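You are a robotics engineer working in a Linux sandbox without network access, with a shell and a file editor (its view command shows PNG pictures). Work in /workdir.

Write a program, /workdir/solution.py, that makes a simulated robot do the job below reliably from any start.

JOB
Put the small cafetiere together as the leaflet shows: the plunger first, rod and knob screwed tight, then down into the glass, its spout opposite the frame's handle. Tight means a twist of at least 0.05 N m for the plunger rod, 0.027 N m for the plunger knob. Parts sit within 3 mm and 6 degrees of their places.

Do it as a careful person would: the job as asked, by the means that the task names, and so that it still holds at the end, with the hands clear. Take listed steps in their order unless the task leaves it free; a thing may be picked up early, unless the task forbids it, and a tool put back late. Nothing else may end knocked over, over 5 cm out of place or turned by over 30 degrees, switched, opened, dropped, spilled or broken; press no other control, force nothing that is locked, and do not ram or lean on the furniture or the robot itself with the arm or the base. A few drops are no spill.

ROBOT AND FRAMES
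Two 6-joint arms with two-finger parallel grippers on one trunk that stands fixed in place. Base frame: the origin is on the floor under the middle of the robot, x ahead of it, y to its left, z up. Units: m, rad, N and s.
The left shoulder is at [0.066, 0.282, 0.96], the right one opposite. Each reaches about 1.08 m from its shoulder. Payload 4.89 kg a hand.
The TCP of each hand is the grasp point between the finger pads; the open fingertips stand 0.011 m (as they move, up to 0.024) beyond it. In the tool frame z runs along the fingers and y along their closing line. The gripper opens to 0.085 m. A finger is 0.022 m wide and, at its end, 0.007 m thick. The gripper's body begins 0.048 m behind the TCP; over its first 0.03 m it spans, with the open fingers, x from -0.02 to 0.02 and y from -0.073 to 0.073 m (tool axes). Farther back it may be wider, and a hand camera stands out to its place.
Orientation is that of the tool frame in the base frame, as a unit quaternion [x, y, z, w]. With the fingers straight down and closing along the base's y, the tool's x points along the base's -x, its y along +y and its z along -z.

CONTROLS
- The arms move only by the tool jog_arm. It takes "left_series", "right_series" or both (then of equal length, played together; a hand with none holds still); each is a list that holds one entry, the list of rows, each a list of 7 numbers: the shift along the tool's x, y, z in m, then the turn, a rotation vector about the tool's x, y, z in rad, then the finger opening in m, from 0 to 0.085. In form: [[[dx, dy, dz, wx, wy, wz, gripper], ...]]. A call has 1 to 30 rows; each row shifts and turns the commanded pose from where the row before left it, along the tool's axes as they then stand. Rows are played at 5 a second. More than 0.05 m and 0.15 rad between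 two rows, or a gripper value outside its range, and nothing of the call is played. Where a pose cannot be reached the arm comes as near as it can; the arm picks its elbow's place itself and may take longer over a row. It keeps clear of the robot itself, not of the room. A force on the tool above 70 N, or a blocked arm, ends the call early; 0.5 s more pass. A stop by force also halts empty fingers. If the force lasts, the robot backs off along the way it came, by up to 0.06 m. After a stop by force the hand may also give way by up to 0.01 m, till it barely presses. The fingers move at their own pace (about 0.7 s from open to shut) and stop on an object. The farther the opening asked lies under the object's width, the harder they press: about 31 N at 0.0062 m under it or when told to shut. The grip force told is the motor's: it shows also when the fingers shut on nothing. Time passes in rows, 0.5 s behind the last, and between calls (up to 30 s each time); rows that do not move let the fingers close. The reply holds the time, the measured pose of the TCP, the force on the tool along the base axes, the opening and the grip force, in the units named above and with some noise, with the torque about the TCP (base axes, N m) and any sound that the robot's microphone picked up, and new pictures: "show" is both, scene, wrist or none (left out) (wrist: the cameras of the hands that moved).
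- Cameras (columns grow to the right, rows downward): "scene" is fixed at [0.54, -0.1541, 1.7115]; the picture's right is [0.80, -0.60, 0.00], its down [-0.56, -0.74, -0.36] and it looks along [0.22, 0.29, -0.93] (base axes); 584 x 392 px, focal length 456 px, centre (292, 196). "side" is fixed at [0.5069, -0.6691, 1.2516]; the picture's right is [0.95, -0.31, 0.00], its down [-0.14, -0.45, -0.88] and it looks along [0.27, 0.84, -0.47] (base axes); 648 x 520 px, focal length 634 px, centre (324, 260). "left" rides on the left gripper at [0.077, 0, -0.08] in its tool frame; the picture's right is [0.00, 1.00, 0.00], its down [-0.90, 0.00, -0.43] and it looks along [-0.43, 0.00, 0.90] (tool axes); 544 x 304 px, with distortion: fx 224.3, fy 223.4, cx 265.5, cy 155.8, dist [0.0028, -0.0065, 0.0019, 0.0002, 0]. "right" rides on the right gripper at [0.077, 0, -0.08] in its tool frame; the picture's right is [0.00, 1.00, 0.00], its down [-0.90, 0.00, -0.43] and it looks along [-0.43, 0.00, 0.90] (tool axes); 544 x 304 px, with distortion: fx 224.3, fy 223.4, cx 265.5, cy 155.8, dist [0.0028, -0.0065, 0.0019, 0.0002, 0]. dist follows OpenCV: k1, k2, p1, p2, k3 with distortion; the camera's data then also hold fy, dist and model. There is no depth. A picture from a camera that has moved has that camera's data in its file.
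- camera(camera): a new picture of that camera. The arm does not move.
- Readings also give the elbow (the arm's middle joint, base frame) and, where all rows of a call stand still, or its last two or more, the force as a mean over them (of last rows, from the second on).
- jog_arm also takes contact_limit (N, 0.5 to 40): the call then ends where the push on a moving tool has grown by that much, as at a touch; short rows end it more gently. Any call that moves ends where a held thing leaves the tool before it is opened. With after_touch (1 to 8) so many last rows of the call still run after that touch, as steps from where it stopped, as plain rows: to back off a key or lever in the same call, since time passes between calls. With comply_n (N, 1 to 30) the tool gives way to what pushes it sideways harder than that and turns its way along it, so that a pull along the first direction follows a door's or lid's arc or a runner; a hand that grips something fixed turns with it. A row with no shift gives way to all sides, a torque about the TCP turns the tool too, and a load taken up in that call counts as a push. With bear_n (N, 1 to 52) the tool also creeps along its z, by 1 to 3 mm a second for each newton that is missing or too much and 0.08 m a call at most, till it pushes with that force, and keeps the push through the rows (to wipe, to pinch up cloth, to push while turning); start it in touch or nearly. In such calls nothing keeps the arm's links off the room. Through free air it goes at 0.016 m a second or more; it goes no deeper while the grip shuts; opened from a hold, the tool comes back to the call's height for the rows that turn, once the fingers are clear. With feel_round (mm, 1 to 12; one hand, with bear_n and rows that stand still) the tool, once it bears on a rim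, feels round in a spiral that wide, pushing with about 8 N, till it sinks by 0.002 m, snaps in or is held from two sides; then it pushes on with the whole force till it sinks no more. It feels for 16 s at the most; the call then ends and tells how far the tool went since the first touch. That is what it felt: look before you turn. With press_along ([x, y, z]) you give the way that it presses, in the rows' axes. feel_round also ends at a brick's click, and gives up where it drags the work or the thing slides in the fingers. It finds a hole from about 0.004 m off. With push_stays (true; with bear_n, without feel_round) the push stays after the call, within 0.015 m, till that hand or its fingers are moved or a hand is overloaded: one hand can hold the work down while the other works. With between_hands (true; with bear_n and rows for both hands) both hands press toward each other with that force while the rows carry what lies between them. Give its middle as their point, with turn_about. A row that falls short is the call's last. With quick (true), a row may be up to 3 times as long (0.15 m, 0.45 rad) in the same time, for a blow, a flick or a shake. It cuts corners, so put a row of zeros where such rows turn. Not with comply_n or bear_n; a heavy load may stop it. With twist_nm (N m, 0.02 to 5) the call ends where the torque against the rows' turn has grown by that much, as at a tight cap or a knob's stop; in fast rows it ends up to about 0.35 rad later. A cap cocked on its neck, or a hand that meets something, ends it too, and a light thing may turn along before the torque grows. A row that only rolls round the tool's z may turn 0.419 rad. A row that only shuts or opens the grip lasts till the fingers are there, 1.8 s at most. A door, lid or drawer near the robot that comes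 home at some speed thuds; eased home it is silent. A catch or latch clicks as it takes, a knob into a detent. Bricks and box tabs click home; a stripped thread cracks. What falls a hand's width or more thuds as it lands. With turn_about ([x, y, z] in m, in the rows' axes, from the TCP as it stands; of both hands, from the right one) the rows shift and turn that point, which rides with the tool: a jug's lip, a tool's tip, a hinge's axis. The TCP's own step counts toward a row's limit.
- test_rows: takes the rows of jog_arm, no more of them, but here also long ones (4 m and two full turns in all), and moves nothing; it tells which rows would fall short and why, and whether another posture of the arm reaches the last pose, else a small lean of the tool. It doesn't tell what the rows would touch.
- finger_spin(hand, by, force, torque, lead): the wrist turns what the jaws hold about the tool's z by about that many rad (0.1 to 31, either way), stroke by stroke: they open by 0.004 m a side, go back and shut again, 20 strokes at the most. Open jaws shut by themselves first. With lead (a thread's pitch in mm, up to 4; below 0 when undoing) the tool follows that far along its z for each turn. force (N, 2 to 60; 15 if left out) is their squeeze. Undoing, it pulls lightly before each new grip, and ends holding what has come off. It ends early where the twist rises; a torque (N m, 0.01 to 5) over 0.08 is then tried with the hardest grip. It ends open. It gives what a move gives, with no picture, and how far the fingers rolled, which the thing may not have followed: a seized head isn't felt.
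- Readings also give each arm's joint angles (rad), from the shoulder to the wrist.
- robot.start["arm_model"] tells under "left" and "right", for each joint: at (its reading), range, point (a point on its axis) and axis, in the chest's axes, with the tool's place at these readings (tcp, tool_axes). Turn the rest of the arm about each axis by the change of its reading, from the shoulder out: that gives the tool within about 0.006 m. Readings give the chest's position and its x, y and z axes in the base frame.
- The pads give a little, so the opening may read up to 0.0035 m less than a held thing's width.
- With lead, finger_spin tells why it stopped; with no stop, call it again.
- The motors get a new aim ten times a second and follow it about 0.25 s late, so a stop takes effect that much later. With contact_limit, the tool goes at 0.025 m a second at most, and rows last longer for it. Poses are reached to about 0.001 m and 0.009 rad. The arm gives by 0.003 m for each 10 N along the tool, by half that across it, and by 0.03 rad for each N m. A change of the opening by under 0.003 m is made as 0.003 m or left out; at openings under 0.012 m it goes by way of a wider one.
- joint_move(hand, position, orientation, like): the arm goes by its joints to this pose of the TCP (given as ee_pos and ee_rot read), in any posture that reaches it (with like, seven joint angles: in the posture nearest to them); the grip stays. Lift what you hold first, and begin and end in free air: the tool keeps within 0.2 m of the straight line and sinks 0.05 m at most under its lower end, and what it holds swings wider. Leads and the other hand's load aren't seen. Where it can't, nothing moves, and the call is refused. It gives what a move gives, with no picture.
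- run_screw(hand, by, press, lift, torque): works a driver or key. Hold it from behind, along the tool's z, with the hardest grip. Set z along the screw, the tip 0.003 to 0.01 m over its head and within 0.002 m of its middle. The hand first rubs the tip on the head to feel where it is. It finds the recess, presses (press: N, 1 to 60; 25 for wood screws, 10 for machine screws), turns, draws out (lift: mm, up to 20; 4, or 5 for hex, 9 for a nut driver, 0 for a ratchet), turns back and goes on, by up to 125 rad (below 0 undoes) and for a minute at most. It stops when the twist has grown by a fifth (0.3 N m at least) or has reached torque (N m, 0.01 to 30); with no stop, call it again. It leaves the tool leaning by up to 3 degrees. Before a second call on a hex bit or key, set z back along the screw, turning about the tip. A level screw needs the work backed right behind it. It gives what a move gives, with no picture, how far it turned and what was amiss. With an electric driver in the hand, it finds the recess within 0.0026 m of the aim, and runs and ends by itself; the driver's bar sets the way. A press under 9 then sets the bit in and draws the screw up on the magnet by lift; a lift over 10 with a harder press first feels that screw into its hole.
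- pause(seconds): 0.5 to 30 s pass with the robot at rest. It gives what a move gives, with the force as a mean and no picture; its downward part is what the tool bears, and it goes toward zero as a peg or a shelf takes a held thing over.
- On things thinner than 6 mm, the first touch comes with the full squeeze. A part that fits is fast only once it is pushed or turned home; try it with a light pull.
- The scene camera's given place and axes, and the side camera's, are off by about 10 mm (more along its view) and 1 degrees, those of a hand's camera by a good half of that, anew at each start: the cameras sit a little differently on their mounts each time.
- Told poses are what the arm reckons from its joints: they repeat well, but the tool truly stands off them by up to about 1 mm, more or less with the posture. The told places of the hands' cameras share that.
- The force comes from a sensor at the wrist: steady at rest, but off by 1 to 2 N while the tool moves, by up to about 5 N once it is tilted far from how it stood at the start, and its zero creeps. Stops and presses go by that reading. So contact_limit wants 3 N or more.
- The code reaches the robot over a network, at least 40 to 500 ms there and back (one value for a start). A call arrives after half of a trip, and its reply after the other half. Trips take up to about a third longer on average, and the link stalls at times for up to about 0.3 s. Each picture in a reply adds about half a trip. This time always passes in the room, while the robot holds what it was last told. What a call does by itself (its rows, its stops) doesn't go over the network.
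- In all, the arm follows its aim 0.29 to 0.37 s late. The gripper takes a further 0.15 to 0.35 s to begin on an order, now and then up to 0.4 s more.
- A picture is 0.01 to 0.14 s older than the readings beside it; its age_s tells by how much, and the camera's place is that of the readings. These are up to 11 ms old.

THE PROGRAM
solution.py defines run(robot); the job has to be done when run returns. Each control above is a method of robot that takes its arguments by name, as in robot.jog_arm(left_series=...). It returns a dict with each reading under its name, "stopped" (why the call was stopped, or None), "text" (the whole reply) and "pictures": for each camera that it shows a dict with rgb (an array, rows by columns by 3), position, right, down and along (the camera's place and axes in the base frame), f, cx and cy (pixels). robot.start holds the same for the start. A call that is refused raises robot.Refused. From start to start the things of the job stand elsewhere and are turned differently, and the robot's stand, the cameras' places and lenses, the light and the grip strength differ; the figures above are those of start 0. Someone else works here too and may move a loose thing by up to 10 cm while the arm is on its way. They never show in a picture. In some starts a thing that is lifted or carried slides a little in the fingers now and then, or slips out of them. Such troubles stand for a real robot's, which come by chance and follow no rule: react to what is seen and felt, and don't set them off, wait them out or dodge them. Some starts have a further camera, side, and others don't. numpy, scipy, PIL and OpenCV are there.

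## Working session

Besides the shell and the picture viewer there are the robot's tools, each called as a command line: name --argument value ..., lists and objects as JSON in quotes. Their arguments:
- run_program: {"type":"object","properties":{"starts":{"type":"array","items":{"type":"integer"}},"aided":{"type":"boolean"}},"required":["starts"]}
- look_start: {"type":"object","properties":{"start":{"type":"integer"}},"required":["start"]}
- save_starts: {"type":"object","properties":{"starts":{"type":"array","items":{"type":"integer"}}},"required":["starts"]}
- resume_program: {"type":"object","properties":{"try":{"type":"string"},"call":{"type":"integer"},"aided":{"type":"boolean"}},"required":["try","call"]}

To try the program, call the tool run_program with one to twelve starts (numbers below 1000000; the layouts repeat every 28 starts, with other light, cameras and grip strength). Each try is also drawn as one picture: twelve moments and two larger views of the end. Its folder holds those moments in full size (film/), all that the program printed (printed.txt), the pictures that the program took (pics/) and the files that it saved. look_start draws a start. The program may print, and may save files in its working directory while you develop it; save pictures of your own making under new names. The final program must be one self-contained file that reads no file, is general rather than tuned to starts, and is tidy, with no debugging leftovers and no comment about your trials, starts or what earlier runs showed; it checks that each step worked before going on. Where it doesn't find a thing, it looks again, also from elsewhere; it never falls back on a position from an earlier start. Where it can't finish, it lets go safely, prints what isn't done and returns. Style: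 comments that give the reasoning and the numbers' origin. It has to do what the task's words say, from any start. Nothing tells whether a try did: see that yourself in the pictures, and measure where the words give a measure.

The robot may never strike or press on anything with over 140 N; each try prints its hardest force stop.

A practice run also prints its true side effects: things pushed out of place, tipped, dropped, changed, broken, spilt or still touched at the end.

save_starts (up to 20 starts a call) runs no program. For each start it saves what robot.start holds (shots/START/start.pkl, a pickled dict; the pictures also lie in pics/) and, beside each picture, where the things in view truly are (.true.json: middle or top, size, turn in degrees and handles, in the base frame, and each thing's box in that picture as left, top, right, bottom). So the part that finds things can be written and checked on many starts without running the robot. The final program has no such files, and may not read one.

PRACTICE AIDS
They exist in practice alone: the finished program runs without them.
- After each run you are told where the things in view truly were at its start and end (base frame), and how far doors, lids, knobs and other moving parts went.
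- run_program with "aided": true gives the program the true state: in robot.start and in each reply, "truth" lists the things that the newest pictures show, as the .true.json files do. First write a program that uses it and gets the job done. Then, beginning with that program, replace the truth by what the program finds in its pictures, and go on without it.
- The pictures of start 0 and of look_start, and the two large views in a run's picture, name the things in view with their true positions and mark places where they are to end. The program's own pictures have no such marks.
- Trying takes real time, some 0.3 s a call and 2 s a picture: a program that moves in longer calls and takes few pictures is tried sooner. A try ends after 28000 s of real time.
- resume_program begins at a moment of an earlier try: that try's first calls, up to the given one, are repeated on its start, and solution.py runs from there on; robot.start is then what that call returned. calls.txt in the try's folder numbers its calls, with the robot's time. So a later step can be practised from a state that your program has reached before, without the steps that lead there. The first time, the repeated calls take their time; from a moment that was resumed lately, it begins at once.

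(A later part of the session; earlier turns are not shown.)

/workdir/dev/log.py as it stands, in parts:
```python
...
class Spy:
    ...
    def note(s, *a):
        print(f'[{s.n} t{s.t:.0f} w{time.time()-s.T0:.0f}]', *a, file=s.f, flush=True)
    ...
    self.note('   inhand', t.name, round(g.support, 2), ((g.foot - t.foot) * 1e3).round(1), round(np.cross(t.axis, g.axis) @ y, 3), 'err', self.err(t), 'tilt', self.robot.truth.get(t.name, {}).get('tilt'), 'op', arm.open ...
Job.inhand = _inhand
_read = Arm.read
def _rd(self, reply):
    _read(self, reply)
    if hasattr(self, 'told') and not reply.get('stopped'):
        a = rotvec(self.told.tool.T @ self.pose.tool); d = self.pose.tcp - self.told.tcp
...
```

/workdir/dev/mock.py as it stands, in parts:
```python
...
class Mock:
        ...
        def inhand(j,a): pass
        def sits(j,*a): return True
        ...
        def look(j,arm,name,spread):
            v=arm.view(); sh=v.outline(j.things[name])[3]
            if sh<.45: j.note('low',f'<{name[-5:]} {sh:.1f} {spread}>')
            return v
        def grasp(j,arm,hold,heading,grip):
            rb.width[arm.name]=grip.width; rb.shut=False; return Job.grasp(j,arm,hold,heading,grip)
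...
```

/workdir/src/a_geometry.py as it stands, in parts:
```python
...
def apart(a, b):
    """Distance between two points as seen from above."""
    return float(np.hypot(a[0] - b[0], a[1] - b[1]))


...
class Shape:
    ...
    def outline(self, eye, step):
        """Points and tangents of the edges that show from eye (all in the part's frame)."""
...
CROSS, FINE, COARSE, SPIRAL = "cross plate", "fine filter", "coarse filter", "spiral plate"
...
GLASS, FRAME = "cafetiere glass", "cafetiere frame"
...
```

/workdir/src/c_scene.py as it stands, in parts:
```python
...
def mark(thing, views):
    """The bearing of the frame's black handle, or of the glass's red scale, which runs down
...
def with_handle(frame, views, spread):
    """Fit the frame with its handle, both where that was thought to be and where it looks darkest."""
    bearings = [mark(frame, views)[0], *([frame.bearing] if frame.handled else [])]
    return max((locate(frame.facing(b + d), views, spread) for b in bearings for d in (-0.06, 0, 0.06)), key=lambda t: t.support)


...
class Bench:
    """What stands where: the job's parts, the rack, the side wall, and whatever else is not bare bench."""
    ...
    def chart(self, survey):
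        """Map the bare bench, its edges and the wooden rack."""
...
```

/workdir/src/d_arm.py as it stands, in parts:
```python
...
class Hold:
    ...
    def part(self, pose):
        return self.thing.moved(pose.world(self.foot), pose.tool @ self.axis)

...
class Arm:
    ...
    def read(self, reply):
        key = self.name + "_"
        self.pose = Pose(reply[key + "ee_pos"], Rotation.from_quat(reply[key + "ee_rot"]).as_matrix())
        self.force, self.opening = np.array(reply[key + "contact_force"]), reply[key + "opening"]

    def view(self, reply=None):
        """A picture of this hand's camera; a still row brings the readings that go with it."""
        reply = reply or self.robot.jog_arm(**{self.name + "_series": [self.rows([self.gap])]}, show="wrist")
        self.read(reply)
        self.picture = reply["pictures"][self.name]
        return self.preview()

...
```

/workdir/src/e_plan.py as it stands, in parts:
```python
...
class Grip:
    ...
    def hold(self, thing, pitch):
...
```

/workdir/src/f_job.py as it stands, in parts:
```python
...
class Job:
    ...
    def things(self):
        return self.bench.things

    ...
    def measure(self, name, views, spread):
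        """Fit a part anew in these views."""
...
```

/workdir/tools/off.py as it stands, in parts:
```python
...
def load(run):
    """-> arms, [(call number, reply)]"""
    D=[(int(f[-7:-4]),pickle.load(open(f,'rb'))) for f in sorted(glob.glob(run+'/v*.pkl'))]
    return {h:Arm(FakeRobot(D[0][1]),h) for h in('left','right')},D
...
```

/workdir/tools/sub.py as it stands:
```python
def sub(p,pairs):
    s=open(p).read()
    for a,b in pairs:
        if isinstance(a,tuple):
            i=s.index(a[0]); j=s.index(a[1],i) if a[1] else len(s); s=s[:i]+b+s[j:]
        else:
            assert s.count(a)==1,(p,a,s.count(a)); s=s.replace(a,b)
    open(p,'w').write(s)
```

```bash
cd /workdir && sed -n 261,560p src/f_job.py
```

```text
                return True
        return False

    def helps(self, name, spot, wish):
        """Would the wished move be possible if this part stood at that spot?"""
        thing = self.things[name]
        self.things[name] = thing.moved(spot, UP)
        move, self.things[name] = wish(), thing
        return move is not None

    def plan(self, name, grip, onto, height=0.0, swing=0.0):
        """Plan the move that brings a part to this height over the foot of another; onto itself, just a grip.
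        Where it is hemmed in at either end, one of the parts there is first shifted to make room."""
        def wish():
            part, base = self.things[name], self.things[onto]
            target = Thing(name, base.foot + height * UP, bearing=base.bearing + np.pi if base.handled else None)
            return self.planner.transfer(part, grip, part if name == onto else target, onto, swing)

        def distance(other):
            return min(apart(self.things[other].foot, self.things[end].foot) for end in (name, onto)) + 0.1 * (other == FRAME)

        move = wish()
        for other in sorted(set(self.things) - {FINE, COARSE, SPIRAL, ROD}, key=distance):      # those belong on the rack
            if not move and not self.framed and distance(other) < 0.4:
                spots = self.planner.free_spots(self.things[other])
                if self.shift(other, (spot for spot in spots if self.helps(other, spot, wish))):
                    move = wish()
        if not move:
            raise Trouble(f"no hand can get at the {name}")
        return move

    def take(self, name, onto, height, swing=0.0):
        """Pick a part up so that it can be brought onto another. Returns the arm and its headings here and there."""
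        grip = self.grip(name)
        move = arm, _, here, there = self.plan(name, grip, onto, height, swing)
        self.unsure = name
        self.lift(move, grip)
        return arm, here, there

    def release(self, arm):
        """Open the fingers where they are; gives the part as it was left."""
        part, wide, arm.hold = arm.hold.part(arm.pose), arm.hold.wide, None
        arm.go(arm.ease(), wide)
        return part

    def put_down(self, arm, pose):
        """Set the held part down where it would stand at this pose, and let it go."""
        drop = arm.hold.slack + 0.008
        arm.go(*self.planner.route(arm, pose.shifted(drop * UP)))
        arm.lower(drop + 0.001, speed=0.002)
        self.release(arm)

    def let_go(self):
        """Put down what a hand still holds, where it was picked up, and open fingers that grip."""
        for arm in self.arms:
            if arm.hold and arm.opening > arm.hold.width - 0.002:
                self.put_down(arm, arm.hold.origin)
            arm.hold = None
            if arm.gap < arm.opening - 0.002:
                arm.go(arm.ease(), min(arm.opening + 0.012, 0.085))

    def offer(self, arm, heading, onto, mouth=0.0):
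        """Bring the held part close over another one; its hole begins mouth above its foot.
        Returns where its foot is when the two first meet."""
        def meeting(base):
            return level(base.foot, base.top - mouth)

        hold, point = arm.hold, meeting(self.visit(arm, onto, lambda t: arm.hold.pose(meeting(t), heading)))
        if arm.lower(arm.height(arm.told) - point[2] - 0.007, speed=0.003, limit=5):
            self.check_hold(arm)
            slid = arm.height(arm.pose) - point[2]             # they met early, so it has slid in the fingers
            self.note('slid', round(slid * 1e3, 1))  #DEV
            if slid > hold.slack + 0.012:
                raise Trouble(f"the {hold.thing.name} met something on its way down")
            hold.foot, hold.slack = hold.foot - slid * hold.axis, max(hold.slack - slid, 0)
            hold.origin = hold.origin.shifted(slid * UP)
            arm.go(arm.told.shifted(0.009 * UP))
        return point

    def peck(self, arm, heading, meeting, depth, spacing=0.001, threaded=False):
        """Feel the held part down by depth past the meeting point, trying round it while it lands on top.
        If it has slid a little in the fingers, a spot that is clearly deeper than another counts as well.
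        A threaded part must be stopped at that depth. Returns the meeting point at which it went on."""
        name, sunk = arm.hold.thing.name, {}
        for offset in [*PECKS, None]:
            if sunk and max(sunk.values()) > min(sunk.values()) + 0.6 * depth or offset is None:
                offset = max(sunk, key=sunk.get)
            aim = meeting + spacing * np.array([*offset, 0])
            clear = 0.007 - min([0, *sunk.values()])           # enough to get a threaded part off its post again
            if sunk:
                arm.go(arm.told.shifted(UP * (aim[2] + clear - arm.height(arm.told))), speed=0.02)
            arm.settle(arm.hold.pose(aim + UP * clear, heading))
            touched = arm.lower(arm.height(arm.pose) - aim[2] + depth + 0.0045 * threaded)
            sunk[offset] = aim[2] - arm.height(arm.pose)
            self.note('peck', np.round(offset, 1), 'sunk', round(sunk[offset] * 1e3, 1), touched)  #DEV
            if arm.opening < arm.hold.width - 0.002:
                self.check_hold(arm)
            if threaded and not touched and sunk[offset] > depth + 0.003:
                raise Trouble(f"the {name} went down beside its thread")
            if sunk[offset] > min(depth - 0.0017, min(sunk.values()) + 0.6 * depth):
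                return aim
        raise Trouble(f"the {name} does not go on")

    def sink(self, arm, floor):
        """Lower the held part, which its post or shell guides, to this height. Returns how far it stays over it."""
        for limit in (5, 9):               # it may rub a little on its way
            if arm.height(arm.pose) > floor + 0.008:
                arm.lower(arm.height(arm.pose) - floor - 0.007, speed=0.005, limit=limit)
        arm.lower(arm.height(arm.pose) - floor + 0.002)
        self.note('sank to', round((arm.height(arm.pose) - floor) * 1e3, 1), 'err', self.err(arm.hold.part(arm.pose)))  #DEV
        return arm.height(arm.pose) - floor

    def draw_back(self, arm, name):
        """Draw the open hand up and see that the part stands as it should. Returns the view."""
        thing = self.things[name]
        over = self.planner.above(arm.told, thing.top + 0.03)
        arm.go(over, self.planner.viewpoint(arm, over, thing), speed=0.03)
        return self.look(arm, name, 0.006)

    def leave_on(self, arm, onto):
        """Let the held part go, and see that it sits in its place."""
        name = self.release(arm).name
        del self.things[name]
        self.things[onto].shape = FILLED if onto == GLASS else built([*self.fitted, name])
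        view = self.draw_back(arm, onto)
        if not self.sits(name, self.things, [view]):
            raise Trouble(f"the {name} is not in its place")
        self.fitted.append(name)
        self.unsure = None

    # ------------------------------------------------------------ the steps

    def place_cross(self):
        """The plunger is built on the cross plate, so that must lie where the hands can work, best
        where a hand will later get at the rod's socket."""
        def socket():
            stack = Thing(CROSS, self.things[CROSS].foot, shape=built([FINE, COARSE, SPIRAL, ROD]))
            return self.planner.transfer(stack, SOCKET, stack, swing=SWING)

        spots = self.planner.free_spots(self.things[CROSS])
        if not self.shift(CROSS, itertools.chain((spot for spot in spots if self.helps(CROSS, spot, socket)), spots)):
            self.plan(CROSS, self.grip(CROSS), CROSS)          # makes room round it, for the next try
            raise Trouble("the cross plate cannot be laid out")

    def slide_on(self, name):
        """Put a disc on the stud, or a lid on the rod."""
        arm, _, heading = self.take(name, CROSS, SEATS[name] + 0.005)
        meeting = self.offer(arm, heading, CROSS, 0.010 if name == DOME else 0)      # the dome is hollow
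        stack = self.things[CROSS]
        seat = stack.foot[2] + SEATS[name]
        if GRIPS[name] is DISC:
            # The fingertips stand 4 mm under a disc, so it is let go 5 mm over its seat.
            self.peck(arm, heading, meeting, meeting[2] - seat - 0.005)
        else:
            meeting = self.peck(arm, heading, meeting, 0.006)
            self.peck(arm, heading, meeting - 0.012 * UP, 0.008, spacing=0.0005)     # the shoulder under the thread
            # Where the rod would meet the palm, the lid is let go with 55 mm of it through the hub.
            self.sink(arm, seat + 0.003 if arm.hold.axis[0] < -0.5 else stack.top - 0.053 - SHAPES[name].height)
        self.leave_on(arm, CROSS)

    def start_thread(self, name):
        """Set the rod on the stud or the knob on the rod, and give it a first turn so that it stands."""
        arm, _, heading = self.take(name, CROSS, SEATS[name] + 0.005, swing=1.0)
        meeting = self.offer(arm, heading, CROSS)
        zero = arm.force[2]
        self.peck(arm, heading, meeting, 0.0042, threaded=True)        # the thread begins 4.2 mm inside either part
        arm.press(6, zero)
        arm.swing(arm.hold.part(arm.told).foot, 1.0, 0.1)
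        self.turned[name] = 1.0
        self.leave_on(arm, CROSS)

    def run_down(self, name):
        """Spin the rod or the knob down its thread, stroke by stroke. A light push keeps the plate from turning
        along; once the part has seated, the plate slips on the bench, so turns to spare do no harm.
        Returns the arm, which still grips, and the force sensor's zero."""
        stack, grip = self.things[CROSS], GRIPS[name]
        upright = Grip(1000 * (SEATS[name] + grip.low) + 5, 1000 * grip.width, 1000 * grip.wide, (0,))
        hold = upright.hold(stack, 0)
        arm = min(self.arms, key=lambda a: apart(a.base, stack.foot) + 0.1 * (apart(a.told.tcp, stack.foot) > 0.2))
        if not arm.reaches(self.planner.aloft(hold.pose(stack.foot, 0))):
            arm = min(self.arms, key=lambda a: apart(a.base, stack.foot))
        zero = self.grasp(arm, hold, arm.posture(hold.pose(stack.foot, 0))[1] + 1.0, upright)
        goal = max(THREAD, self.turned[name] + 9)
        while self.turned[name] < goal:
            pushed, stroke = arm.told.shifted(-0.004 * UP), ROLL - arm.posture(arm.told)[2]
            if stopped := arm.play(arm.rolls(pushed, -stroke)):
                raise Trouble(f"the hand was stopped ({stopped})")
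            self.turned[name] += stroke
            self.note('stroke', round(self.turned[name], 1), 'z', arm.pose.tcp[2], 'F', round(arm.force[2] - zero, 1), self.robot.truth.get(name, {}).get('centre'), self.robot.truth.get(name, {}).get('yaw'), self.robot.truth.get(CROSS, {}).get('yaw'))  #DEV
            back = 2 * ROLL if self.turned[name] < goal else ROLL
            arm.play([arm.ease(), grip.width + 0.008, *arm.rolls(arm.ease(), back)[1:], 0.0])
            if abs(arm.opening - hold.width) > 0.003:
                raise Trouble(f"the {name} is no longer between the fingers")
        return arm, zero

    def screw(self, name):
        """Run the rod or the knob down, then turn slowly until the wrist feels the twist, and a little on. The push
        holds the plate by about 0.008 N m for each N; beyond that it slips, so no thread can be stripped."""
        arm, zero = self.run_down(name)
        pivot, grip = arm.told.tcp, GRIPS[name]
        if name == ROD:
            arm.go(grip.wide)
            self.draw_back(arm, CROSS)
            grip = SOCKET
            arm, hold, heading, _ = self.plan(CROSS, grip, CROSS, swing=SWING)
            zero = self.grasp(arm, hold, heading, grip)
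            pivot = hold.part(arm.told).foot
        force = 10.5 if self.turned[name] < THREAD + 8 else 12.5       # harder on a second try
        arm.press(force, zero)
        if not arm.swing(pivot, SWING - 0.3, 0.05, twist_nm=TIGHT):
            raise Trouble(f"the {name} turns without getting tight")
        arm.press(force, zero)                 # a stop takes the push off
        arm.swing(pivot, 0.3, 0.06)
        self.note('tight', name, force, self.robot.truth.get(name, {}).get('yaw'), self.robot.truth.get(ROD, {}).get('yaw'), self.robot.truth.get(CROSS, {}).get('yaw'))  #DEV
        arm.go(arm.ease(), grip.wide)
        self.draw_back(arm, CROSS)

    def plunge(self):
        """Carry the plunger by its knob and lower it to the glass's floor; the lids stay behind on the rim."""
        arm, _, heading = self.take(CROSS, GLASS, GLASS_FLOOR)
        self.peck(arm, heading, self.offer(arm, heading, GLASS), 0.012, spacing=0.0015)
        if self.sink(arm, self.things[GLASS].foot[2] + GLASS_FLOOR) > arm.hold.slack:
            raise Trouble("the plunger sticks in the glass")
        self.leave_on(arm, GLASS)

    def frame_glass(self):
        """Set the glass into the frame. Where the arm cannot turn it far enough
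        in one go, it takes a new grip there and turns it on."""
        def miss():
            return wrap(self.things[FRAME].bearing + np.pi - self.things[GLASS].bearing)

        if not self.framed:
            self.circle(FRAME)
        for _ in range(6):
            self.circle(GLASS)
            self.note('glass miss', round(np.degrees(miss()), 1), self.framed)  #DEV
            if self.framed and abs(miss()) < np.radians(3):    # half of what is allowed; the bearings are good to 1 degree
                return
            arm, here, there = self.take(GLASS, FRAME, FRAME_FLOOR)
            there += np.clip(wrap(here + miss() - there), -HEADINGS[1], HEADINGS[1])
            if self.framed:
                arm.go(arm.hold.pose(arm.hold.part(arm.told).foot, there), pivot=arm.hold.foot)
            else:
                self.peck(arm, there, self.offer(arm, there, FRAME), 0.012, spacing=0.0012)
            if self.sink(arm, TABLE + FRAME_FLOOR) > 0.02:
                raise Trouble("the glass sticks in the frame")
            glass = self.release(arm)
            self.things[GLASS] = Thing(GLASS, level(glass.foot, TABLE + FRAME_FLOOR), UP, glass.bearing + there - here, FILLED)
            self.fitted, self.unsure = self.fitted + [GLASS] * (not self.framed), None
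        raise Trouble("the spout does not come opposite the handle")

    def steps(self):
        """Each step: its text, its action, and a test of whether it has been done after all."""
        def put(name, action):
            return f"put the {name} on", lambda: action(name), lambda: name in self.fitted

        def screw(name):
            return f"screw the {name} tight", lambda: self.screw(name), lambda: False

        return [("lay the cross plate out", self.place_cross, lambda: False),
                put(FINE, self.slide_on), put(COARSE, self.slide_on), put(SPIRAL, self.slide_on),
                put(ROD, self.start_thread), screw(ROD), put(STRAINER, self.slide_on), put(DOME, self.slide_on),
                put(KNOB, self.start_thread), screw(KNOB),
                ("lower the plunger into the glass", self.plunge, lambda: CROSS in self.fitted),
                ("set the glass into the frame, spout opposite the handle", self.frame_glass, lambda: False)]

    def work(self):
        """Go through the steps. After any trouble put down, look at everything afresh and try
        that step again, up to five times. Returns the steps that are not done."""
        steps, failures = self.steps(), 0
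        while steps and failures < 5:
            text, action, done = steps[0]
            try:
                if failures or not self.things:
                    self.let_go()
                    self.survey()
                elif self.extra(text): self.survey()  #DEV
                self.note('STEP', text)  #DEV
                if not done():
                    action()
                steps, failures, self.fresh = steps[1:], 0, False
            except (Trouble, self.robot.Refused) as trouble:
                print(f"Could not {text}: {trouble}.")
                self.note('TROUBLE', trouble)  #DEV
                failures += 1
        if not steps and self.extra('end'): self.survey()  #DEV
        return [text for text, _, _ in steps]


def run(robot):
    job = Job(robot)
    left = job.work()
    try:
        job.let_go()
        for arm in job.arms if job.things else ():
            job.park(arm)
    except (Trouble, robot.Refused) as trouble:
        print(f"Could not draw the hands back: {trouble}.")
    print("Not done: " + "; ".join(left) + "." if left else "The cafetiere is together.")
```

```bash
cd /workdir && cat dev/mock.py; echo -----; cat dev/t5.py; echo ----; cat dev/u8.py; echo ----; cat tools/off.py; echo ---; cat tools/build.py; cat tools/lg.sh; ls dev tools runs
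```

```text
exec(open('/workdir/tools/off.py').read())
import traceback
class Refused(Exception): pass
class Mock:
    Refused=Refused
    def __init__(s,d):
        s.start=d; s.r=dict(d); s.t=0; s.n=0; s.width={}; s.strokes=0; s.truth={}; s.bad=0; s.pics=0
        s.P={h:Pose(d[h+'_ee_pos'],Rotation.from_quat(d[h+'_ee_rot']).as_matrix()) for h in('left','right')}
    def jog_arm(s,show=None,contact_limit=None,twist_nm=None,turn_about=None,**k):
        stop=None; s.n+=1; s.pics+=bool(show)
        for key,(rows,) in k.items():
            h=key[:-7]; P=s.P[h]; assert 0<len(rows)<=30,len(rows)
            if twist_nm:
                s.strokes+=1
                if turn_about is not None or s.strokes%7==0: rows=rows[:len(rows)//2]; stop='twist'
            for w in rows:
                w=np.array(w); assert np.linalg.norm(w[:3])<=.05 and (np.linalg.norm(w[3:6])<=.15 or not w[:5].any() and abs(w[5])<=.419) and 0<=w[6]<=.085,w
                a=np.array(turn_about if turn_about is not None else (0,0,0.)); R=P.tool@turn(w[3:6]); P=Pose(P.world(a+w[:3])-R@a,R)
                if not s.arms[h].reaches(P): s.bad+=1; s.where=(h,P.tcp,s.step,s.arms[h].posture(P)[2])
                s.r[h+'_opening']=max(w[6],s.width.get(h,0))
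                if w[6]>s.width.get(h,0)+.0085 and s.shut: s.width[h]=0
                s.shut=w[6]<s.width.get(h,0)
            s.P[h]=P; s.r[h+'_ee_pos']=P.tcp; s.r[h+'_ee_rot']=Rotation.from_matrix(P.tool).as_quat(); s.r[h+'_contact_force']=[0,0,0]
        s.t+=.2*len(rows)+.8; return dict(s.r,stopped=stop)
def one(s):
    import io
    d=pickle.load(open(f'shots/{s}/start.pkl','rb')); rb=Mock(d); rb.shut=False; out=[]; rb.step=''
    class J(Job):
        def note(j,*a):
            if a[0]=='STEP': rb.step=a[1]
            if a[0]=='take': out.append(f'{a[1].split()[0][:3]}{a[1].split()[1][:2]}:{a[2][0]}{a[4]:g}')
            if a[0]=='spot': out.append(f'spot{a[1][:2]}{"" if apart(a[1],j.things[CROSS].foot)>.02 else "="}')
            if a[0]=='TROUBLE': out.append(f'!!{rb.step}: {a[1]}'); raise KeyError
            if a[0]=='low': out.append(a[1])
        def err(j,t): return 0
        def extra(j,t): return False
        def inhand(j,a): pass
        def sits(j,*a): return True
        def orient(j,*a): pass
        def look_round(j,*a): pass
        def survey(j):
            j.tour(0); j.bench=pickle.load(open(f'/tmp/bench_{s}.pkl','rb')); j.planner=Planner(j.arms,j.bench)
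        def look(j,arm,name,spread):
            v=arm.view(); sh=v.outline(j.things[name])[3]
            if sh<.45: j.note('low',f'<{name[-5:]} {sh:.1f} {spread}>')
            return v
        def grasp(j,arm,hold,heading,grip):
            rb.width[arm.name]=grip.width; rb.shut=False; return Job.grasp(j,arm,hold,heading,grip)
    job=J(rb); rb.arms={a.name:a for a in job.arms}; t0=time.time()
    Arm.press=lambda *a:None
    try: job.work()
    except KeyError: pass
    except Exception: out.append(traceback.format_exc()[-700:])
    print(s,f't{rb.t:.0f} n{rb.n} p{rb.pics} cpu{time.time()-t0:.0f}',*( [f'UNREACH{rb.bad}',rb.where] if rb.bad else []),*out,flush=True)
if __name__=='__main__':
    from multiprocessing import Pool
    Pool(2).map(one,[int(a) for a in sys.argv[1:]] or sorted(int(f[11:-4]) for f in glob.glob('/tmp/bench_*.pkl')),1)
-----
exec(open('/workdir/tools/off.py').read())
from multiprocessing import Pool
def one(r):
    arms,D=load(r); D=D[:5]; T=truths(D); V=[]
    for h,a in arms.items():
        W=[a.view(d) for _,d in D]; calibrate(W); V+=W
    t0=time.time(); S=Survey(V); B=Bench(S); out=[]; found={}
    for n in (FINE,COARSE,FRAME,KNOB,STRAINER,CROSS,SPIRAL,ROD,DOME,GLASS):
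        tr=truth_thing(T[n]); c=B.find(n,SHAPES[n],S,found.values())
        if c is None: out.append(f'{n[:6]} NONE'); continue
        if n in (GLASS,FRAME): c.bearing=mark(c,V)[0]
        found[n]=c; e=apart(c.foot,tr.foot)*1e3; lean=np.degrees(np.arccos(min(1,c.axis[2]))); m=c.support*likeness(c,V)
        if e>3 or lean>.1 or m<.3 and n not in (GLASS,FRAME): out.append(f'{n} e{e:.0f} lean{lean:.0f}/{T[n]["tilt"]} m{m:.2f}')
        if n in(GLASS,FRAME): out.append(f'{n[10:]} m{m:.2f} clear{mark(c,V)[1]:.2f} db{np.degrees(wrap(c.bearing-np.radians(T[n]["yaw"]+180*(n==GLASS)))):.1f}')
    B.things=found; B.mark_strange(); pickle.dump(B,open('/tmp/bench_'+r.split('start')[1]+'.pkl','wb'))
    print(r[8:],round(time.time()-t0,1),'|'.join(out),flush=True)
if __name__=='__main__': Pool(2).map(one,sys.argv[1:] or sorted(glob.glob('runs/01[56]_start*')))
----
import pickle,glob,os,warnings; warnings.simplefilter('error')
import numpy as np
os.makedirs('/tmp/u8',exist_ok=True); os.chdir('/tmp/u8')
exec(open('/workdir/solution.py').read()); warnings.simplefilter('ignore',ResourceWarning)
D={int(f[-7:-4]):pickle.load(open(f,'rb')) for f in glob.glob('/workdir/runs/017_start6/v*.pkl')}
class R:
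    start=D[0]; Refused=KeyError; q=[]
    def jog_arm(s,**k): return D[s.q.pop(0)]
r=R(); spy=Spy(r); j=Job(spy); r.q=[1,2,3,4]; j.survey(); L,Rr=j.arms
r.q=[7]; v=j.look(Rr,FINE,0.02); j.look_round(v,FINE)
Rr.hold=DISC.hold(j.things[FINE],0); Rr.hold.width=0.058; r.q=[17]; v=j.look(Rr,CROSS,0.02); j.look_round(v,CROSS); Rr.hold=None
r.q=[26]; v=j.look(Rr,CROSS,0.006); j.sits(FINE,j.things[CROSS],[v])
r.q=[263]; j.look(L,GLASS,0.02); j.plunged=True; j.things[GLASS].shape=FILLED; r.q=[272,276,286]; j.look(L,GLASS,0.02);j.look(L,GLASS,0.02); j.look(L,FRAME,0.02)
j.framed=True; j.things[GLASS].foot=np.array([.805,.459,.748]); r.q=[295]; v=j.look(L,GLASS,.02); j.orient(FRAME,[v]); j.framed=j.plunged=False
j.unsure=FINE; j.park=lambda a:None; r.q=[1,2,3,4]; j.survey(); print(j.extra('x'))
----
"""offline helpers: load the sources and saved replies"""
import glob,pickle,sys,time
import numpy as np
from PIL import Image
for f in sorted(glob.glob('/workdir/src/[a-y]_*.py')): exec(compile(open(f).read(),f,'exec'))
np.set_printoptions(precision=2,suppress=True,linewidth=200)
class FakeRobot:
    def __init__(s,d): s.start=d
def load(run):
    """-> arms, [(call number, reply)]"""
    D=[(int(f[-7:-4]),pickle.load(open(f,'rb'))) for f in sorted(glob.glob(run+'/v*.pkl'))]
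    return {h:Arm(FakeRobot(D[0][1]),h) for h in('left','right')},D
def truths(D):
    T={}
    for _,d in D: T.update({t['name']:t for t in d.get('truth',[])})
    return T
def truth_thing(t):
    c=np.array(t['centre'],float)
    if t['name']==FRAME: c[:2]-=0.023*np.array([np.cos(np.radians(t['yaw'])),np.sin(np.radians(t['yaw']))])*FRAMEOFF
    return Thing(t['name'],[c[0],c[1],t['foot_top_z'][0]])
FRAMEOFF=1
def crop(v,t,half=0.05,size=260,draw=True):
    c=v.project(t.world([0,0,t.shape.profile[:,1].mean()])); d=(t.foot-v.eye)@v.axes[:,2]; r=max(half,t.shape.height*.5)/d*224*1.15
    s=size/(2*r); M=np.array([[s,0,size/2-s*c[0]],[0,s,size/2-s*c[1]]])
    g=(255*(v.rgb/255)**.75)*(0.6+0.4*v.free[...,None])
    im=cv2.warpAffine(g,M,(size,size),flags=cv2.INTER_CUBIC).clip(0,255).astype(np.uint8)
    if draw:
        for p in v.outline(t)[1]:
            q=(M[:,:2]@p+M[:,2]); cv2.circle(im,(int(q[0]*8),int(q[1]*8)),6,(255,0,255),-1,cv2.LINE_AA,3)
    return im
def sheet(ims,cols,out='/workdir/view/a.png'):
    ims=list(ims); ims+= [ims[0]*0]*(-len(ims)%cols)
    Image.fromarray(np.vstack([np.hstack(ims[i:i+cols]) for i in range(0,len(ims),cols)])).save(out)
def cal(run):
    arms,D=load(run)
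    for h,a in arms.items():
        calibrate([a.view(d) for n,d in D if 1<=n<=4])
    return arms,dict(D)
def vw(arms,d):
    h=[k for k in d['pictures']][0]; return arms[h].view(d)
def tt(d,name,shape=None):
    t=[t for t in d['truth'] if t['name']==name][0]; T=truth_thing(t)
    if shape: T.shape=shape
    return T
import re
ORDER=[FINE,COARSE,SPIRAL,ROD,STRAINER,DOME,KNOB]
def looks(run,names=None):
    """(name, fitted list, view, reply) of each look of a run"""
    arms,D=cal(run); out=[]
    for l in open(run+'/log.txt'):
        m=re.match(r'\[(\d+) .*?\] look (.*) moved',l)
        if m and int(m[1]) in D and (not names or m[2] in names):
            d=D[int(m[1])]; T={t['name']:t for t in truths([(n,x) for n,x in D.items() if n<=int(m[1])]).values()}
            c=np.array(T[CROSS]['centre'])
            fitted=[n for n in ORDER if apart(T[n]['centre'],c)<0.006 and T[n]['foot_top_z'][0]-T[CROSS]['foot_top_z'][0]<SEATS[n]+0.008]
            out.append(dict(n=int(m[1]),name=m[2],fitted=fitted,view=vw(arms,d),T=T,run=run))
    return out
def stack(fitted): return functools.reduce(lambda s,p:s.carrying(SHAPES[p],SEATS[p]),fitted,SHAPES[CROSS])
def thing(L):
    t=truth_thing(L['T'][L['name']])
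    if L['name']==CROSS: t.shape=stack(L['fitted'])
    if L['name']==GLASS and apart(L['T'][CROSS]['centre'],t.foot)<0.01: t.shape=FILLED
    return t
R18=[f'runs/018_start{s}' for s in (28,29,32,33,37,41,42,45,46,48,49,52)]
def some(names,runs=R18): return [L for r in runs for L in looks(r,names)]
def zoom(v,point,half,size=300,things=(),pts=None):
    c=v.project(np.array(point)); d=(point-v.eye)@v.axes[:,2]; r=half/d*224; s=size/(2*r)
    M=np.array([[s,0,size/2-s*c[0]],[0,s,size/2-s*c[1]]])
    im=cv2.warpAffine((255*(v.rgb/255)**.75)*(0.6+0.4*v.free[...,None]),M,(size,size),flags=cv2.INTER_CUBIC).clip(0,255).astype(np.uint8)
    P=[v.outline(t)[1] for t in things]+([v.project(pts)] if pts is not None else [])
    for p in (np.vstack(P) if P else []):
        q=(p-c)*s+size/2; cv2.circle(im,(int(q[0]*8),int(q[1]*8)),8,(255,0,255),-1,cv2.LINE_AA,3)
    return im
def rebuild(run,upto,fitted=()):
    """Job with the bench of the run's first survey and the true places at call upto"""
    arms,D=cal(run); job=Job.__new__(Job); job.arms=list(arms.values()); job.fitted=list(fitted); pass
    sv=Survey([arms[h].view(D[n]) for h in arms for n in (1,2,3,4)]); job.bench=b=Bench(); b.chart(sv); job.planner=Planner(job.arms,b)
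    for k in (4,upto):
        T=truths([(n,d) for n,d in D.items() if n<=k]); b.things={}
        for n in SHAPES:
            if n in fitted and k>4: continue
            t=truth_thing(T[n]); t.shape=job.shape(n) if k>4 else SHAPES[n]
            if n in (GLASS,FRAME): t.bearing=np.radians(T[n]['yaw']+180*(n==GLASS))
            b.things[n]=t
        if k==4: b.mark_strange()
    return job,sv
def plan_map(job,sv,size=2):
    b=job.bench; im=np.zeros(GRID.shape[:2]+(3,),np.uint8)+90; im[b.bare]=(200,200,200); im[b.rack<0]=(200,160,90); im[b.strange<0]=(200,60,60)
    im=cv2.resize(im,None,fx=size,fy=size,interpolation=cv2.INTER_NEAREST)
    px=lambda x,y:(int((y-GRID[0,0,1])/CELL*size),int((x-GRID[0,0,0])/CELL*size))
    for n,t in b.things.items():
        for x,y,r,top in t.columns(): cv2.circle(im,px(x,y),int(r/CELL*size),(0,0,200),1)
    for a in job.arms:
        for r in (0.87,0.97): cv2.circle(im,px(*a.base[:2]),int(r/CELL*size),(0,150,0),1)
    im=im[::-1,::-1].copy()
    for n,t in b.things.items():
        p=px(*t.foot[:2]); cv2.putText(im,n.split()[-1][:5] if n not in(CROSS,FINE,COARSE,SPIRAL) else n[:5],(im.shape[1]-p[0]-15,im.shape[0]-p[1]),0,0.4,(0,0,0),1)
    return im
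---
import glob,sys
mode=sys.argv[1] if len(sys.argv)>1 else 'dev'
s=''.join(open(f).read() for f in sorted(glob.glob('/workdir/src/[a-y]_*.py')))
if mode=='final': s=''.join(l for l in s.splitlines(True) if not l.rstrip().endswith('#DEV'))
else: s+=open('/workdir/dev/log.py').read()+''.join(open(f).read() for f in sys.argv[2:])
open('/workdir/solution.py','w').write(s); compile(s,'solution.py','exec'); print(mode,s.count('\n'),'lines')
#!/bin/bash
# lg.sh run start from to [pattern to drop]
awk -v a=$3 -v b=$4 '{n=substr($1,2)+0} n>=a&&n<=b' /workdir/runs/$1_start$2/log.txt | grep -v "${5:-zzzz}" | sed -e "s/jog_arm//; s/ w[0-9]*\]/]/; s/ \+/ /g; s/'turn_about': \[[^]]*\]/TA/; s/stopped in row/STOP/; s/: the force on the tool changed.*//; s/'contact_limit'/CL/; s/{'show': 'wrist'}/PIC/; s/ q7 [-0-9.]*//; s/{} //; s/cafetiere //g; s/plunger //g" | cut -c1-${W:-150}
dev:
base0.py
base1.py
e1.py
e2.py
e3.py
e4.py
e5.py
e6.py
e7.py
e8.py
e9.py
log.py
mock.py
s1.py
t1.py
t2.py
t3.py
t4.py
t5.py
t5b.py
t6.py
t7.py
u1.py
u2.py
u3.py
u4.py
u5.py
u6.py
u7.py
u8.py
w1.py
w10.py
w2.py
w3.py
w4.py
w5.py
w6.py
w7.py
w7b.py
w8.py
w9.py

runs:
003_start20
004_start0
005_start0
006_start7
007_start7
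008_start7
009_start13
009_start20
009_start24
009_start5
010_start7
011_start7
012_start7
013_start7
015_start0
016_start1
016_start13
016_start17
016_start18
016_start20
016_start21
016_start24
016_start27
016_start5
016_start6
016_start9
017_start0
017_start20
017_start24
017_start6
018_start28
018_start29
018_start32
018_start33
018_start37
018_start41
018_start42
018_start45
018_start46
018_start48
018_start49
018_start52

tools:
build.py
cam.py
lg.sh
mont.py
moved.py
off.py
pecks.py
slips.py
sub.py
up.py
```

```bash
cd /workdir && export OMP_NUM_THREADS=1 && python - <<'E'
exec(open('tools/sub.py').read())
sub('dev/log.py',[("Job.inhand = _inhand\n","""Job.inhand = _inhand
def _held(self, arm):
    arm.view(); self.note('held err', self.err(arm.hold.part(arm.pose))); self.inhand(arm)
Job.held = _held
""")])
sub('dev/t5.py',[("B=Bench(S);","B=Bench(); B.chart(S);"),
("if n in (GLASS,FRAME): c.bearing=mark(c,V)[0]","""if n==GLASS: c.bearing=mark(c,V)[0]
        if n==FRAME: c=with_handle(c,V,0.003)"""),
("sorted(glob.glob('runs/01[56]_start*'))","sorted(glob.glob('runs/01[568]_start*'))")])
E
rm -f /tmp/bench_*.pkl; time python dev/t5.py
```

```text
_start0 10.8 frame m0.47 clear0.64 db-0.3|glass m0.36 clear0.44 db-0.4
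_start17 12.4 frame m0.39 clear0.74 db-1.1|glass m0.40 clear0.61 db-0.2
_start1 11.0 frame m0.49 clear0.74 db0.9|cross plate e2 lean0/0 m0.25|glass m0.39 clear0.85 db-0.4
_start18 11.5 frame m0.44 clear0.72 db-1.0|glass m0.31 clear0.64 db-0.4
_start13 10.6 frame m0.40 clear0.80 db1.1|glass m0.33 clear0.68 db-0.1
_start20 12.5 frame m0.47 clear0.74 db0.4|domed lid e4 lean21/21 m0.40|glass m0.47 clear0.78 db-0.8
_start21 11.9 frame m0.49 clear0.72 db-0.1|lid strainer e2 lean5/6 m0.43|glass m0.36 clear0.53 db-0.3
_start5 12.6 frame m0.41 clear0.67 db0.5|domed lid e2 lean14/15 m0.40|glass m0.30 clear0.80 db-0.6
_start24 10.1 frame m0.49 clear0.72 db-0.4|glass m0.37 clear0.57 db0.7
_start6 11.2 frame m0.43 clear0.62 db0.0|glass m0.35 clear0.44 db0.4
_start27 11.6 frame m0.37 clear0.61 db0.9|glass m0.33 clear0.19 db0.3
_start9 11.0 frame m0.48 clear0.63 db-0.2|glass m0.35 clear0.77 db-0.0
_start28 10.3 frame m0.43 clear0.62 db0.4|glass m0.34 clear0.35 db-0.7
_start33 12.4 frame m0.43 clear0.67 db0.3|domed lid e2 lean16/15 m0.28|glass m0.30 clear0.73 db-2.1
_start29 11.3 frame m0.43 clear0.77 db0.7|spiral plate e1 lean0/0 m0.27|glass m0.35 clear0.84 db-0.8
_start37 10.2 frame m0.38 clear0.61 db-0.4|glass m0.29 clear0.71 db-0.2
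_start32 11.5 frame m0.49 clear0.64 db0.0|glass m0.47 clear0.69 db-0.3
_start41 11.5 frame m0.38 clear0.76 db0.6|domed lid e3 lean2/0 m0.36|glass m0.35 clear0.66 db-1.3
_start42 10.7 frame m0.51 clear0.76 db-0.6|spiral plate e1 lean0/0 m0.26|glass m0.35 clear0.80 db-0.7
_start48 11.9 frame m0.36 clear0.75 db1.3|domed lid e1 lean17/21 m0.29|glass m0.40 clear0.80 db-0.5
_start45 11.6 frame m0.52 clear0.76 db-0.4|glass m0.45 clear0.63 db0.1
_start49 12.6 frame m0.45 clear0.67 db0.9|lid strainer e2 lean7/6 m0.38|glass m0.35 clear0.55 db0.3
_start46 10.1 frame m0.41 clear0.73 db-0.0|cross plate e4 lean0/0 m0.36|glass m0.35 clear0.58 db-0.9
_start52 9.9 frame m0.47 clear0.71 db-0.4|glass m0.41 clear0.51 db0.8
real	2m35.169s
user	4m56.128s
sys	0m1.731s
```

```bash
cd /workdir && export OMP_NUM_THREADS=1 && python - <<'E'
exec(open('tools/sub.py').read())
sub('dev/mock.py',[("""if a[0]=='spot': out.append(f'spot{a[1][:2]}{"" if apart(a[1],j.things[CROSS].foot)>.02 else "="}')""",
"""if a[0]=='shift': out.append(f'SHIFT({a[1]} {apart(a[2],j.things[a[1]].foot):.2f})')"""),
("        def sits(j,*a): return True\n","        def sits(j,*a): return True\n        def held(j,a): pass\n"),
(("        def look(j,arm","        def grasp(j"),"""        def measure(j,name,views,spread):
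            sh=max(v.outline(j.things[name])[3] for v in views)
            if sh<.45: j.note('low',f'<{name[-5:]} {sh:.1f} {spread}>')
            if spread==0.02 and name in (GLASS,FRAME) and len(views)==2: j.note('low','<2 views>')
        def peck(j,arm,heading,meeting,depth,spacing=0.001,threaded=False): return Job.peck(j,arm,heading,meeting,depth,spacing)
"""),
])
E
sed -n 25,55p dev/mock.py; time python dev/mock.py
```

```text
def one(s):
    import io
    d=pickle.load(open(f'shots/{s}/start.pkl','rb')); rb=Mock(d); rb.shut=False; out=[]; rb.step=''
    class J(Job):
        def note(j,*a):
            if a[0]=='STEP': rb.step=a[1]
            if a[0]=='take': out.append(f'{a[1].split()[0][:3]}{a[1].split()[1][:2]}:{a[2][0]}{a[4]:g}')
            if a[0]=='shift': out.append(f'SHIFT({a[1]} {apart(a[2],j.things[a[1]].foot):.2f})')
            if a[0]=='TROUBLE': out.append(f'!!{rb.step}: {a[1]}'); raise KeyError
            if a[0]=='low': out.append(a[1])
        def err(j,t): return 0
        def extra(j,t): return False
        def inhand(j,a): pass
        def sits(j,*a): return True
        def held(j,a): pass
        def orient(j,*a): pass
        def look_round(j,*a): pass
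        def survey(j):
            j.tour(0); j.bench=pickle.load(open(f'/tmp/bench_{s}.pkl','rb')); j.planner=Planner(j.arms,j.bench)
        def measure(j,name,views,spread):
            sh=max(v.outline(j.things[name])[3] for v in views)
            if sh<.45: j.note('low',f'<{name[-5:]} {sh:.1f} {spread}>')
            if spread==0.02 and name in (GLASS,FRAME) and len(views)==2: j.note('low','<2 views>')
        def peck(j,arm,heading,meeting,depth,spacing=0.001,threaded=False): return Job.peck(j,arm,heading,meeting,depth,spacing)
        def grasp(j,arm,hold,heading,grip):
            rb.width[arm.name]=grip.width; rb.shut=False; return Job.grasp(j,arm,hold,heading,grip)
    job=J(rb); rb.arms={a.name:a for a in job.arms}; t0=time.time()
    Arm.press=lambda *a:None
    try: job.work()
    except KeyError: pass
    except Exception: out.append(traceback.format_exc()[-700:])
0 t686 n312 p69 cpu8 SHIFT(cross plate 0.08) cropl:l-0 finfi:r-0 coafi:r-0 spipl:l-0 pluro:r0.18 lidst:r0.55 domli:l0.55 plukn:l-0.3 cropl:l-0.3 cafgl:r0.95
1 t728 n329 p74 cpu9 SHIFT(cross plate 0.24) cropl:r-0.75 finfi:r-0 coafi:r-0 spipl:l-0 pluro:r0.18 lidst:r0.55 domli:r0.55 plukn:r-0.75 cropl:l-0.3 cafgl:l0.95 cafgl:l0.95
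5 t686 n312 p69 cpu8 SHIFT(cross plate 0.19) cropl:l-0.3 finfi:r-0 coafi:r-0 spipl:l-0 pluro:r0.18 lidst:r0.55 domli:r0.55 plukn:l-0 cropl:l-0.3 cafgl:l0.95 <frame 0.4 0.02>
Could not set the glass into the frame, spout opposite the handle: the left hand has no clear way.
6 t607 n280 p61 cpu7 finfi:r-0 coafi:l-0 spipl:l-0 pluro:r0.18 lidst:l0.55 domli:l0.55 plukn:l-0 cropl:l-0 cafgl:l1.15 !!set the glass into the frame, spout opposite the handle: the left hand has no clear way
9 t657 n306 p69 cpu8 SHIFT(cross plate 0.13) cropl:l-0 finfi:r-0 coafi:r-0 spipl:r-0 pluro:r-0 lidst:r0.55 domli:r0.55 plukn:l-0 cropl:l-0 cafgl:l0.95
13 t724 n327 p74 cpu9 SHIFT(cross plate 0.18) cropl:l-0.55 finfi:r-0 coafi:r-0 spipl:l-0 pluro:r0.35 lidst:l0.55 domli:l0.55 plukn:l-0 cropl:l-0 cafgl:l0.95 cafgl:l0.95
17 t696 n314 p69 cpu8 SHIFT(cross plate 0.43) cropl:r-0.3 finfi:r-0 coafi:r-0 spipl:l-0 pluro:r0.18 lidst:l0.55 domli:l0.55 plukn:r-0 cropl:l-0 cafgl:r0.95
18 t669 n309 p69 cpu8 SHIFT(cross plate 0.24) cropl:r-0 finfi:r-0 coafi:r-0 spipl:r-0 pluro:r0.18 lidst:r0.55 domli:l0.55 plukn:l-0.55 cropl:l-0 cafgl:r0.95
20 t685 n314 p71 cpu8 finfi:r-0 coafi:r-0 spipl:r-0 pluro:r-0 lidst:l0.55 domli:r0.55 plukn:l-0 cropl:l-0 cafgl:r0.95 <frame 0.4 0.003> cafgl:l0.95
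21 t704 n317 p71 cpu8 finfi:r-0.2 coafi:r-0.2 spipl:l-0 pluro:r0.35 lidst:r0.55 domli:r0.55 plukn:l-0 cropl:l-0.3 cafgl:l0.95 cafgl:r0.95
24 t675 n309 p69 cpu8 SHIFT(cross plate 0.16) cropl:l-0 finfi:r0.2 coafi:r0.2 spipl:r0.2 pluro:r0.55 lidst:l0.55 domli:r0.55 plukn:l-0 cropl:l-0.75 cafgl:l0.95
27 t682 n312 p69 cpu7 SHIFT(cross plate 0.06) cropl:l-0 finfi:l-0 coafi:r-0 spipl:l-0 pluro:r0.18 lidst:l0.55 domli:r0.55 plukn:l-0 cropl:l-0 cafgl:r0.95multiprocessing.pool.RemoteTraceback: 
"""
Traceback (most recent call last):
  File "/workdir/dev/mock.py", line 27, in one
    d=pickle.load(open(f'shots/{s}/start.pkl','rb')); rb=Mock(d); rb.shut=False; out=[]; rb.step=''
                  ~~~~^^^^^^^^^^^^^^^^^^^^^^^^^^^^^
FileNotFoundError: [Errno 2] No such file or directory: 'shots/28/start.pkl'
"""

The above exception was the direct cause of the following exception:

Traceback (most recent call last):
  File "/workdir/dev/mock.py", line 59, in <module>
    Pool(2).map(one,[int(a) for a in sys.argv[1:]] or sorted(int(f[11:-4]) for f in glob.glob('/tmp/bench_*.pkl')),1)
    ~~~~~~~~~~~^^^^^^^^^^^^^^^^^^^^^^^^^^^^^^^^^^^^^^^^^^^^^^^^^^^^^^^^^^^^^^^^^^^^^^^^^^^^^^^^^^^^^^^^^^^^^^^^^^^^^^
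FileNotFoundError: [Errno 2] No such file or directory: 'shots/28/start.pkl'

real	0m49.531s
user	1m30.942s
sys	0m4.022s
```

```bash
cd /workdir && export OMP_NUM_THREADS=1 && python - <<'E'
exec(open('tools/sub.py').read())
sub('dev/mock.py',[("d=pickle.load(open(f'shots/{s}/start.pkl','rb'))","d=pickle.load(open(f'shots/{s}/start.pkl' if s<28 else sorted(glob.glob(f'runs/*_start{s}/v000.pkl'))[-1],'rb'))"),
("out.append(f'!!{rb.step}: {a[1]}'); raise KeyError","out.append(f'!!{rb.step}: {a[1]}'); os.environ.get('TB') and traceback.print_exc(); raise KeyError"),("import traceback\n","import traceback,os\n")])
E
time python dev/mock.py 28 29 32 33 37 41 42 45 46 48 49 52; TB=1 python dev/mock.py 6 2>&1 | tail -20
```

```text
28 t679 n310 p69 cpu7 SHIFT(cross plate 0.08) cropl:l-0 finfi:r-0 coafi:r-0 spipl:l-0 pluro:r0.18 lidst:r0.55 domli:l0.55 plukn:l-0 cropl:l-0.3 cafgl:l0.95
29 t726 n328 p74 cpu9 SHIFT(cross plate 0.24) cropl:r-0.75 finfi:r-0 coafi:r-0 spipl:l-0 pluro:r0.18 lidst:r0.55 domli:r0.55 plukn:r-0.75 cropl:l-0.3 cafgl:l0.95 cafgl:l0.95
32 t690 n310 p69 cpu8 SHIFT(cross plate 0.29) cropl:l-0 finfi:r-0.2 coafi:r-0.2 spipl:l-0 pluro:r0.35 lidst:r0.55 domli:r0.55 plukn:l-0.3 cropl:l-0.3 cafgl:l0.95
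33 t687 n312 p69 cpu8 SHIFT(cross plate 0.19) cropl:l-0.3 finfi:r-0 coafi:r-0 spipl:l-0 pluro:r0.18 lidst:r0.55 domli:r0.55 plukn:l-0 cropl:l-0.3 cafgl:l0.95 <frame 0.4 0.02>
37 t657 n306 p69 cpu8 SHIFT(cross plate 0.13) cropl:l-0 finfi:r-0 coafi:r-0 spipl:r-0 pluro:r-0 lidst:r0.55 domli:r0.55 plukn:l-0 cropl:l-0 cafgl:l0.95
41 t722 n327 p74 cpu8 SHIFT(cross plate 0.18) cropl:l-0.55 finfi:r-0 coafi:r-0 spipl:l-0 pluro:r0.35 lidst:l0.55 domli:l0.55 plukn:l-0 cropl:l-0 cafgl:l0.95 cafgl:l0.95
42 t672 n310 p69 cpu7 SHIFT(cross plate 0.43) cropl:l-0 finfi:l-0 coafi:r-0 spipl:l-0 pluro:r0.35 lidst:r0.55 domli:l0.55 plukn:l0.3 cropl:l-0 cafgl:l0.95 <frame 0.4 0.02>
45 t696 n314 p69 cpu8 SHIFT(cross plate 0.44) cropl:r-0.3 finfi:r-0 coafi:r-0 spipl:l-0 pluro:r0.18 lidst:l0.55 domli:l0.55 plukn:r-0 cropl:l-0 cafgl:r0.95
46 t669 n309 p69 cpu8 SHIFT(cross plate 0.24) cropl:r-0 finfi:r-0 coafi:r-0 spipl:r-0 pluro:r0.18 lidst:r0.55 domli:l0.55 plukn:l-0.55 cropl:l-0 cafgl:r0.95
48 t685 n314 p71 cpu8 finfi:r-0 coafi:r-0 spipl:r-0 pluro:r-0 lidst:l0.55 domli:r0.55 plukn:l-0 cropl:l-0 cafgl:r0.95 <frame 0.4 0.003> cafgl:l0.95
49 t655 n296 p66 cpu8 finfi:r-0.2 coafi:r-0.2 spipl:l-0 pluro:r0.35 lidst:r0.55 domli:r0.55 plukn:l-0 cropl:l-0.3 cafgl:l0.95
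52 t674 n309 p69 cpu8 SHIFT(cross plate 0.16) cropl:l-0 finfi:r0.2 coafi:r0.2 spipl:r0.2 pluro:r0.55 lidst:l0.55 domli:r0.55 plukn:l-0 cropl:l-0.75 cafgl:l0.95
Traceback (most recent call last):
  File "/workdir/src/f_job.py", line 540, in work
    action()
    ~~~~~~^^
  File "/workdir/src/f_job.py", line 504, in frame_glass
    self.peck(arm, there, self.offer(arm, there, FRAME), 0.012, spacing=0.0012)
                          ~~~~~~~~~~^^^^^^^^^^^^^^^^^^^
  File "/workdir/src/f_job.py", line 328, in offer
    hold, point = arm.hold, meeting(self.visit(arm, onto, lambda t: arm.hold.pose(meeting(t), heading)))
                                    ~~~~~~~~~~^^^^^^^^^^^^^^^^^^^^^^^^^^^^^^^^^^^^^^^^^^^^^^^^^^^^^^^^^
  File "/workdir/src/f_job.py", line 208, in visit
    arm.go(*self.planner.route(arm, self.planner.viewpoint(arm, self.planner.aloft(pose_at(thing), arm.hold), thing)))
            ~~~~~~~~~~~~~~~~~~^^^^^^^^^^^^^^^^^^^^^^^^^^^^^^^^^^^^^^^^^^^^^^^^^^^^^^^^^^^^^^^^^^^^^^^^^^^^^^^^^^^^^^^
  File "/workdir/src/e_plan.py", line 129, in route
    raise Trouble(f"the {arm.name} hand has no clear way")
Trouble: the left hand has no clear way
Could not set the glass into the frame, spout opposite the handle: the left hand has no clear way.
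6 t607 n280 p61 cpu7 finfi:r-0 coafi:l-0 spipl:l-0 pluro:r0.18 lidst:l0.55 domli:l0.55 plukn:l-0 cropl:l-0 cafgl:l1.15 !!set the glass into the frame, spout opposite the handle: the left hand has no clear way
real	0m48.812s
user	1m30.389s
sys	0m3.830s
```

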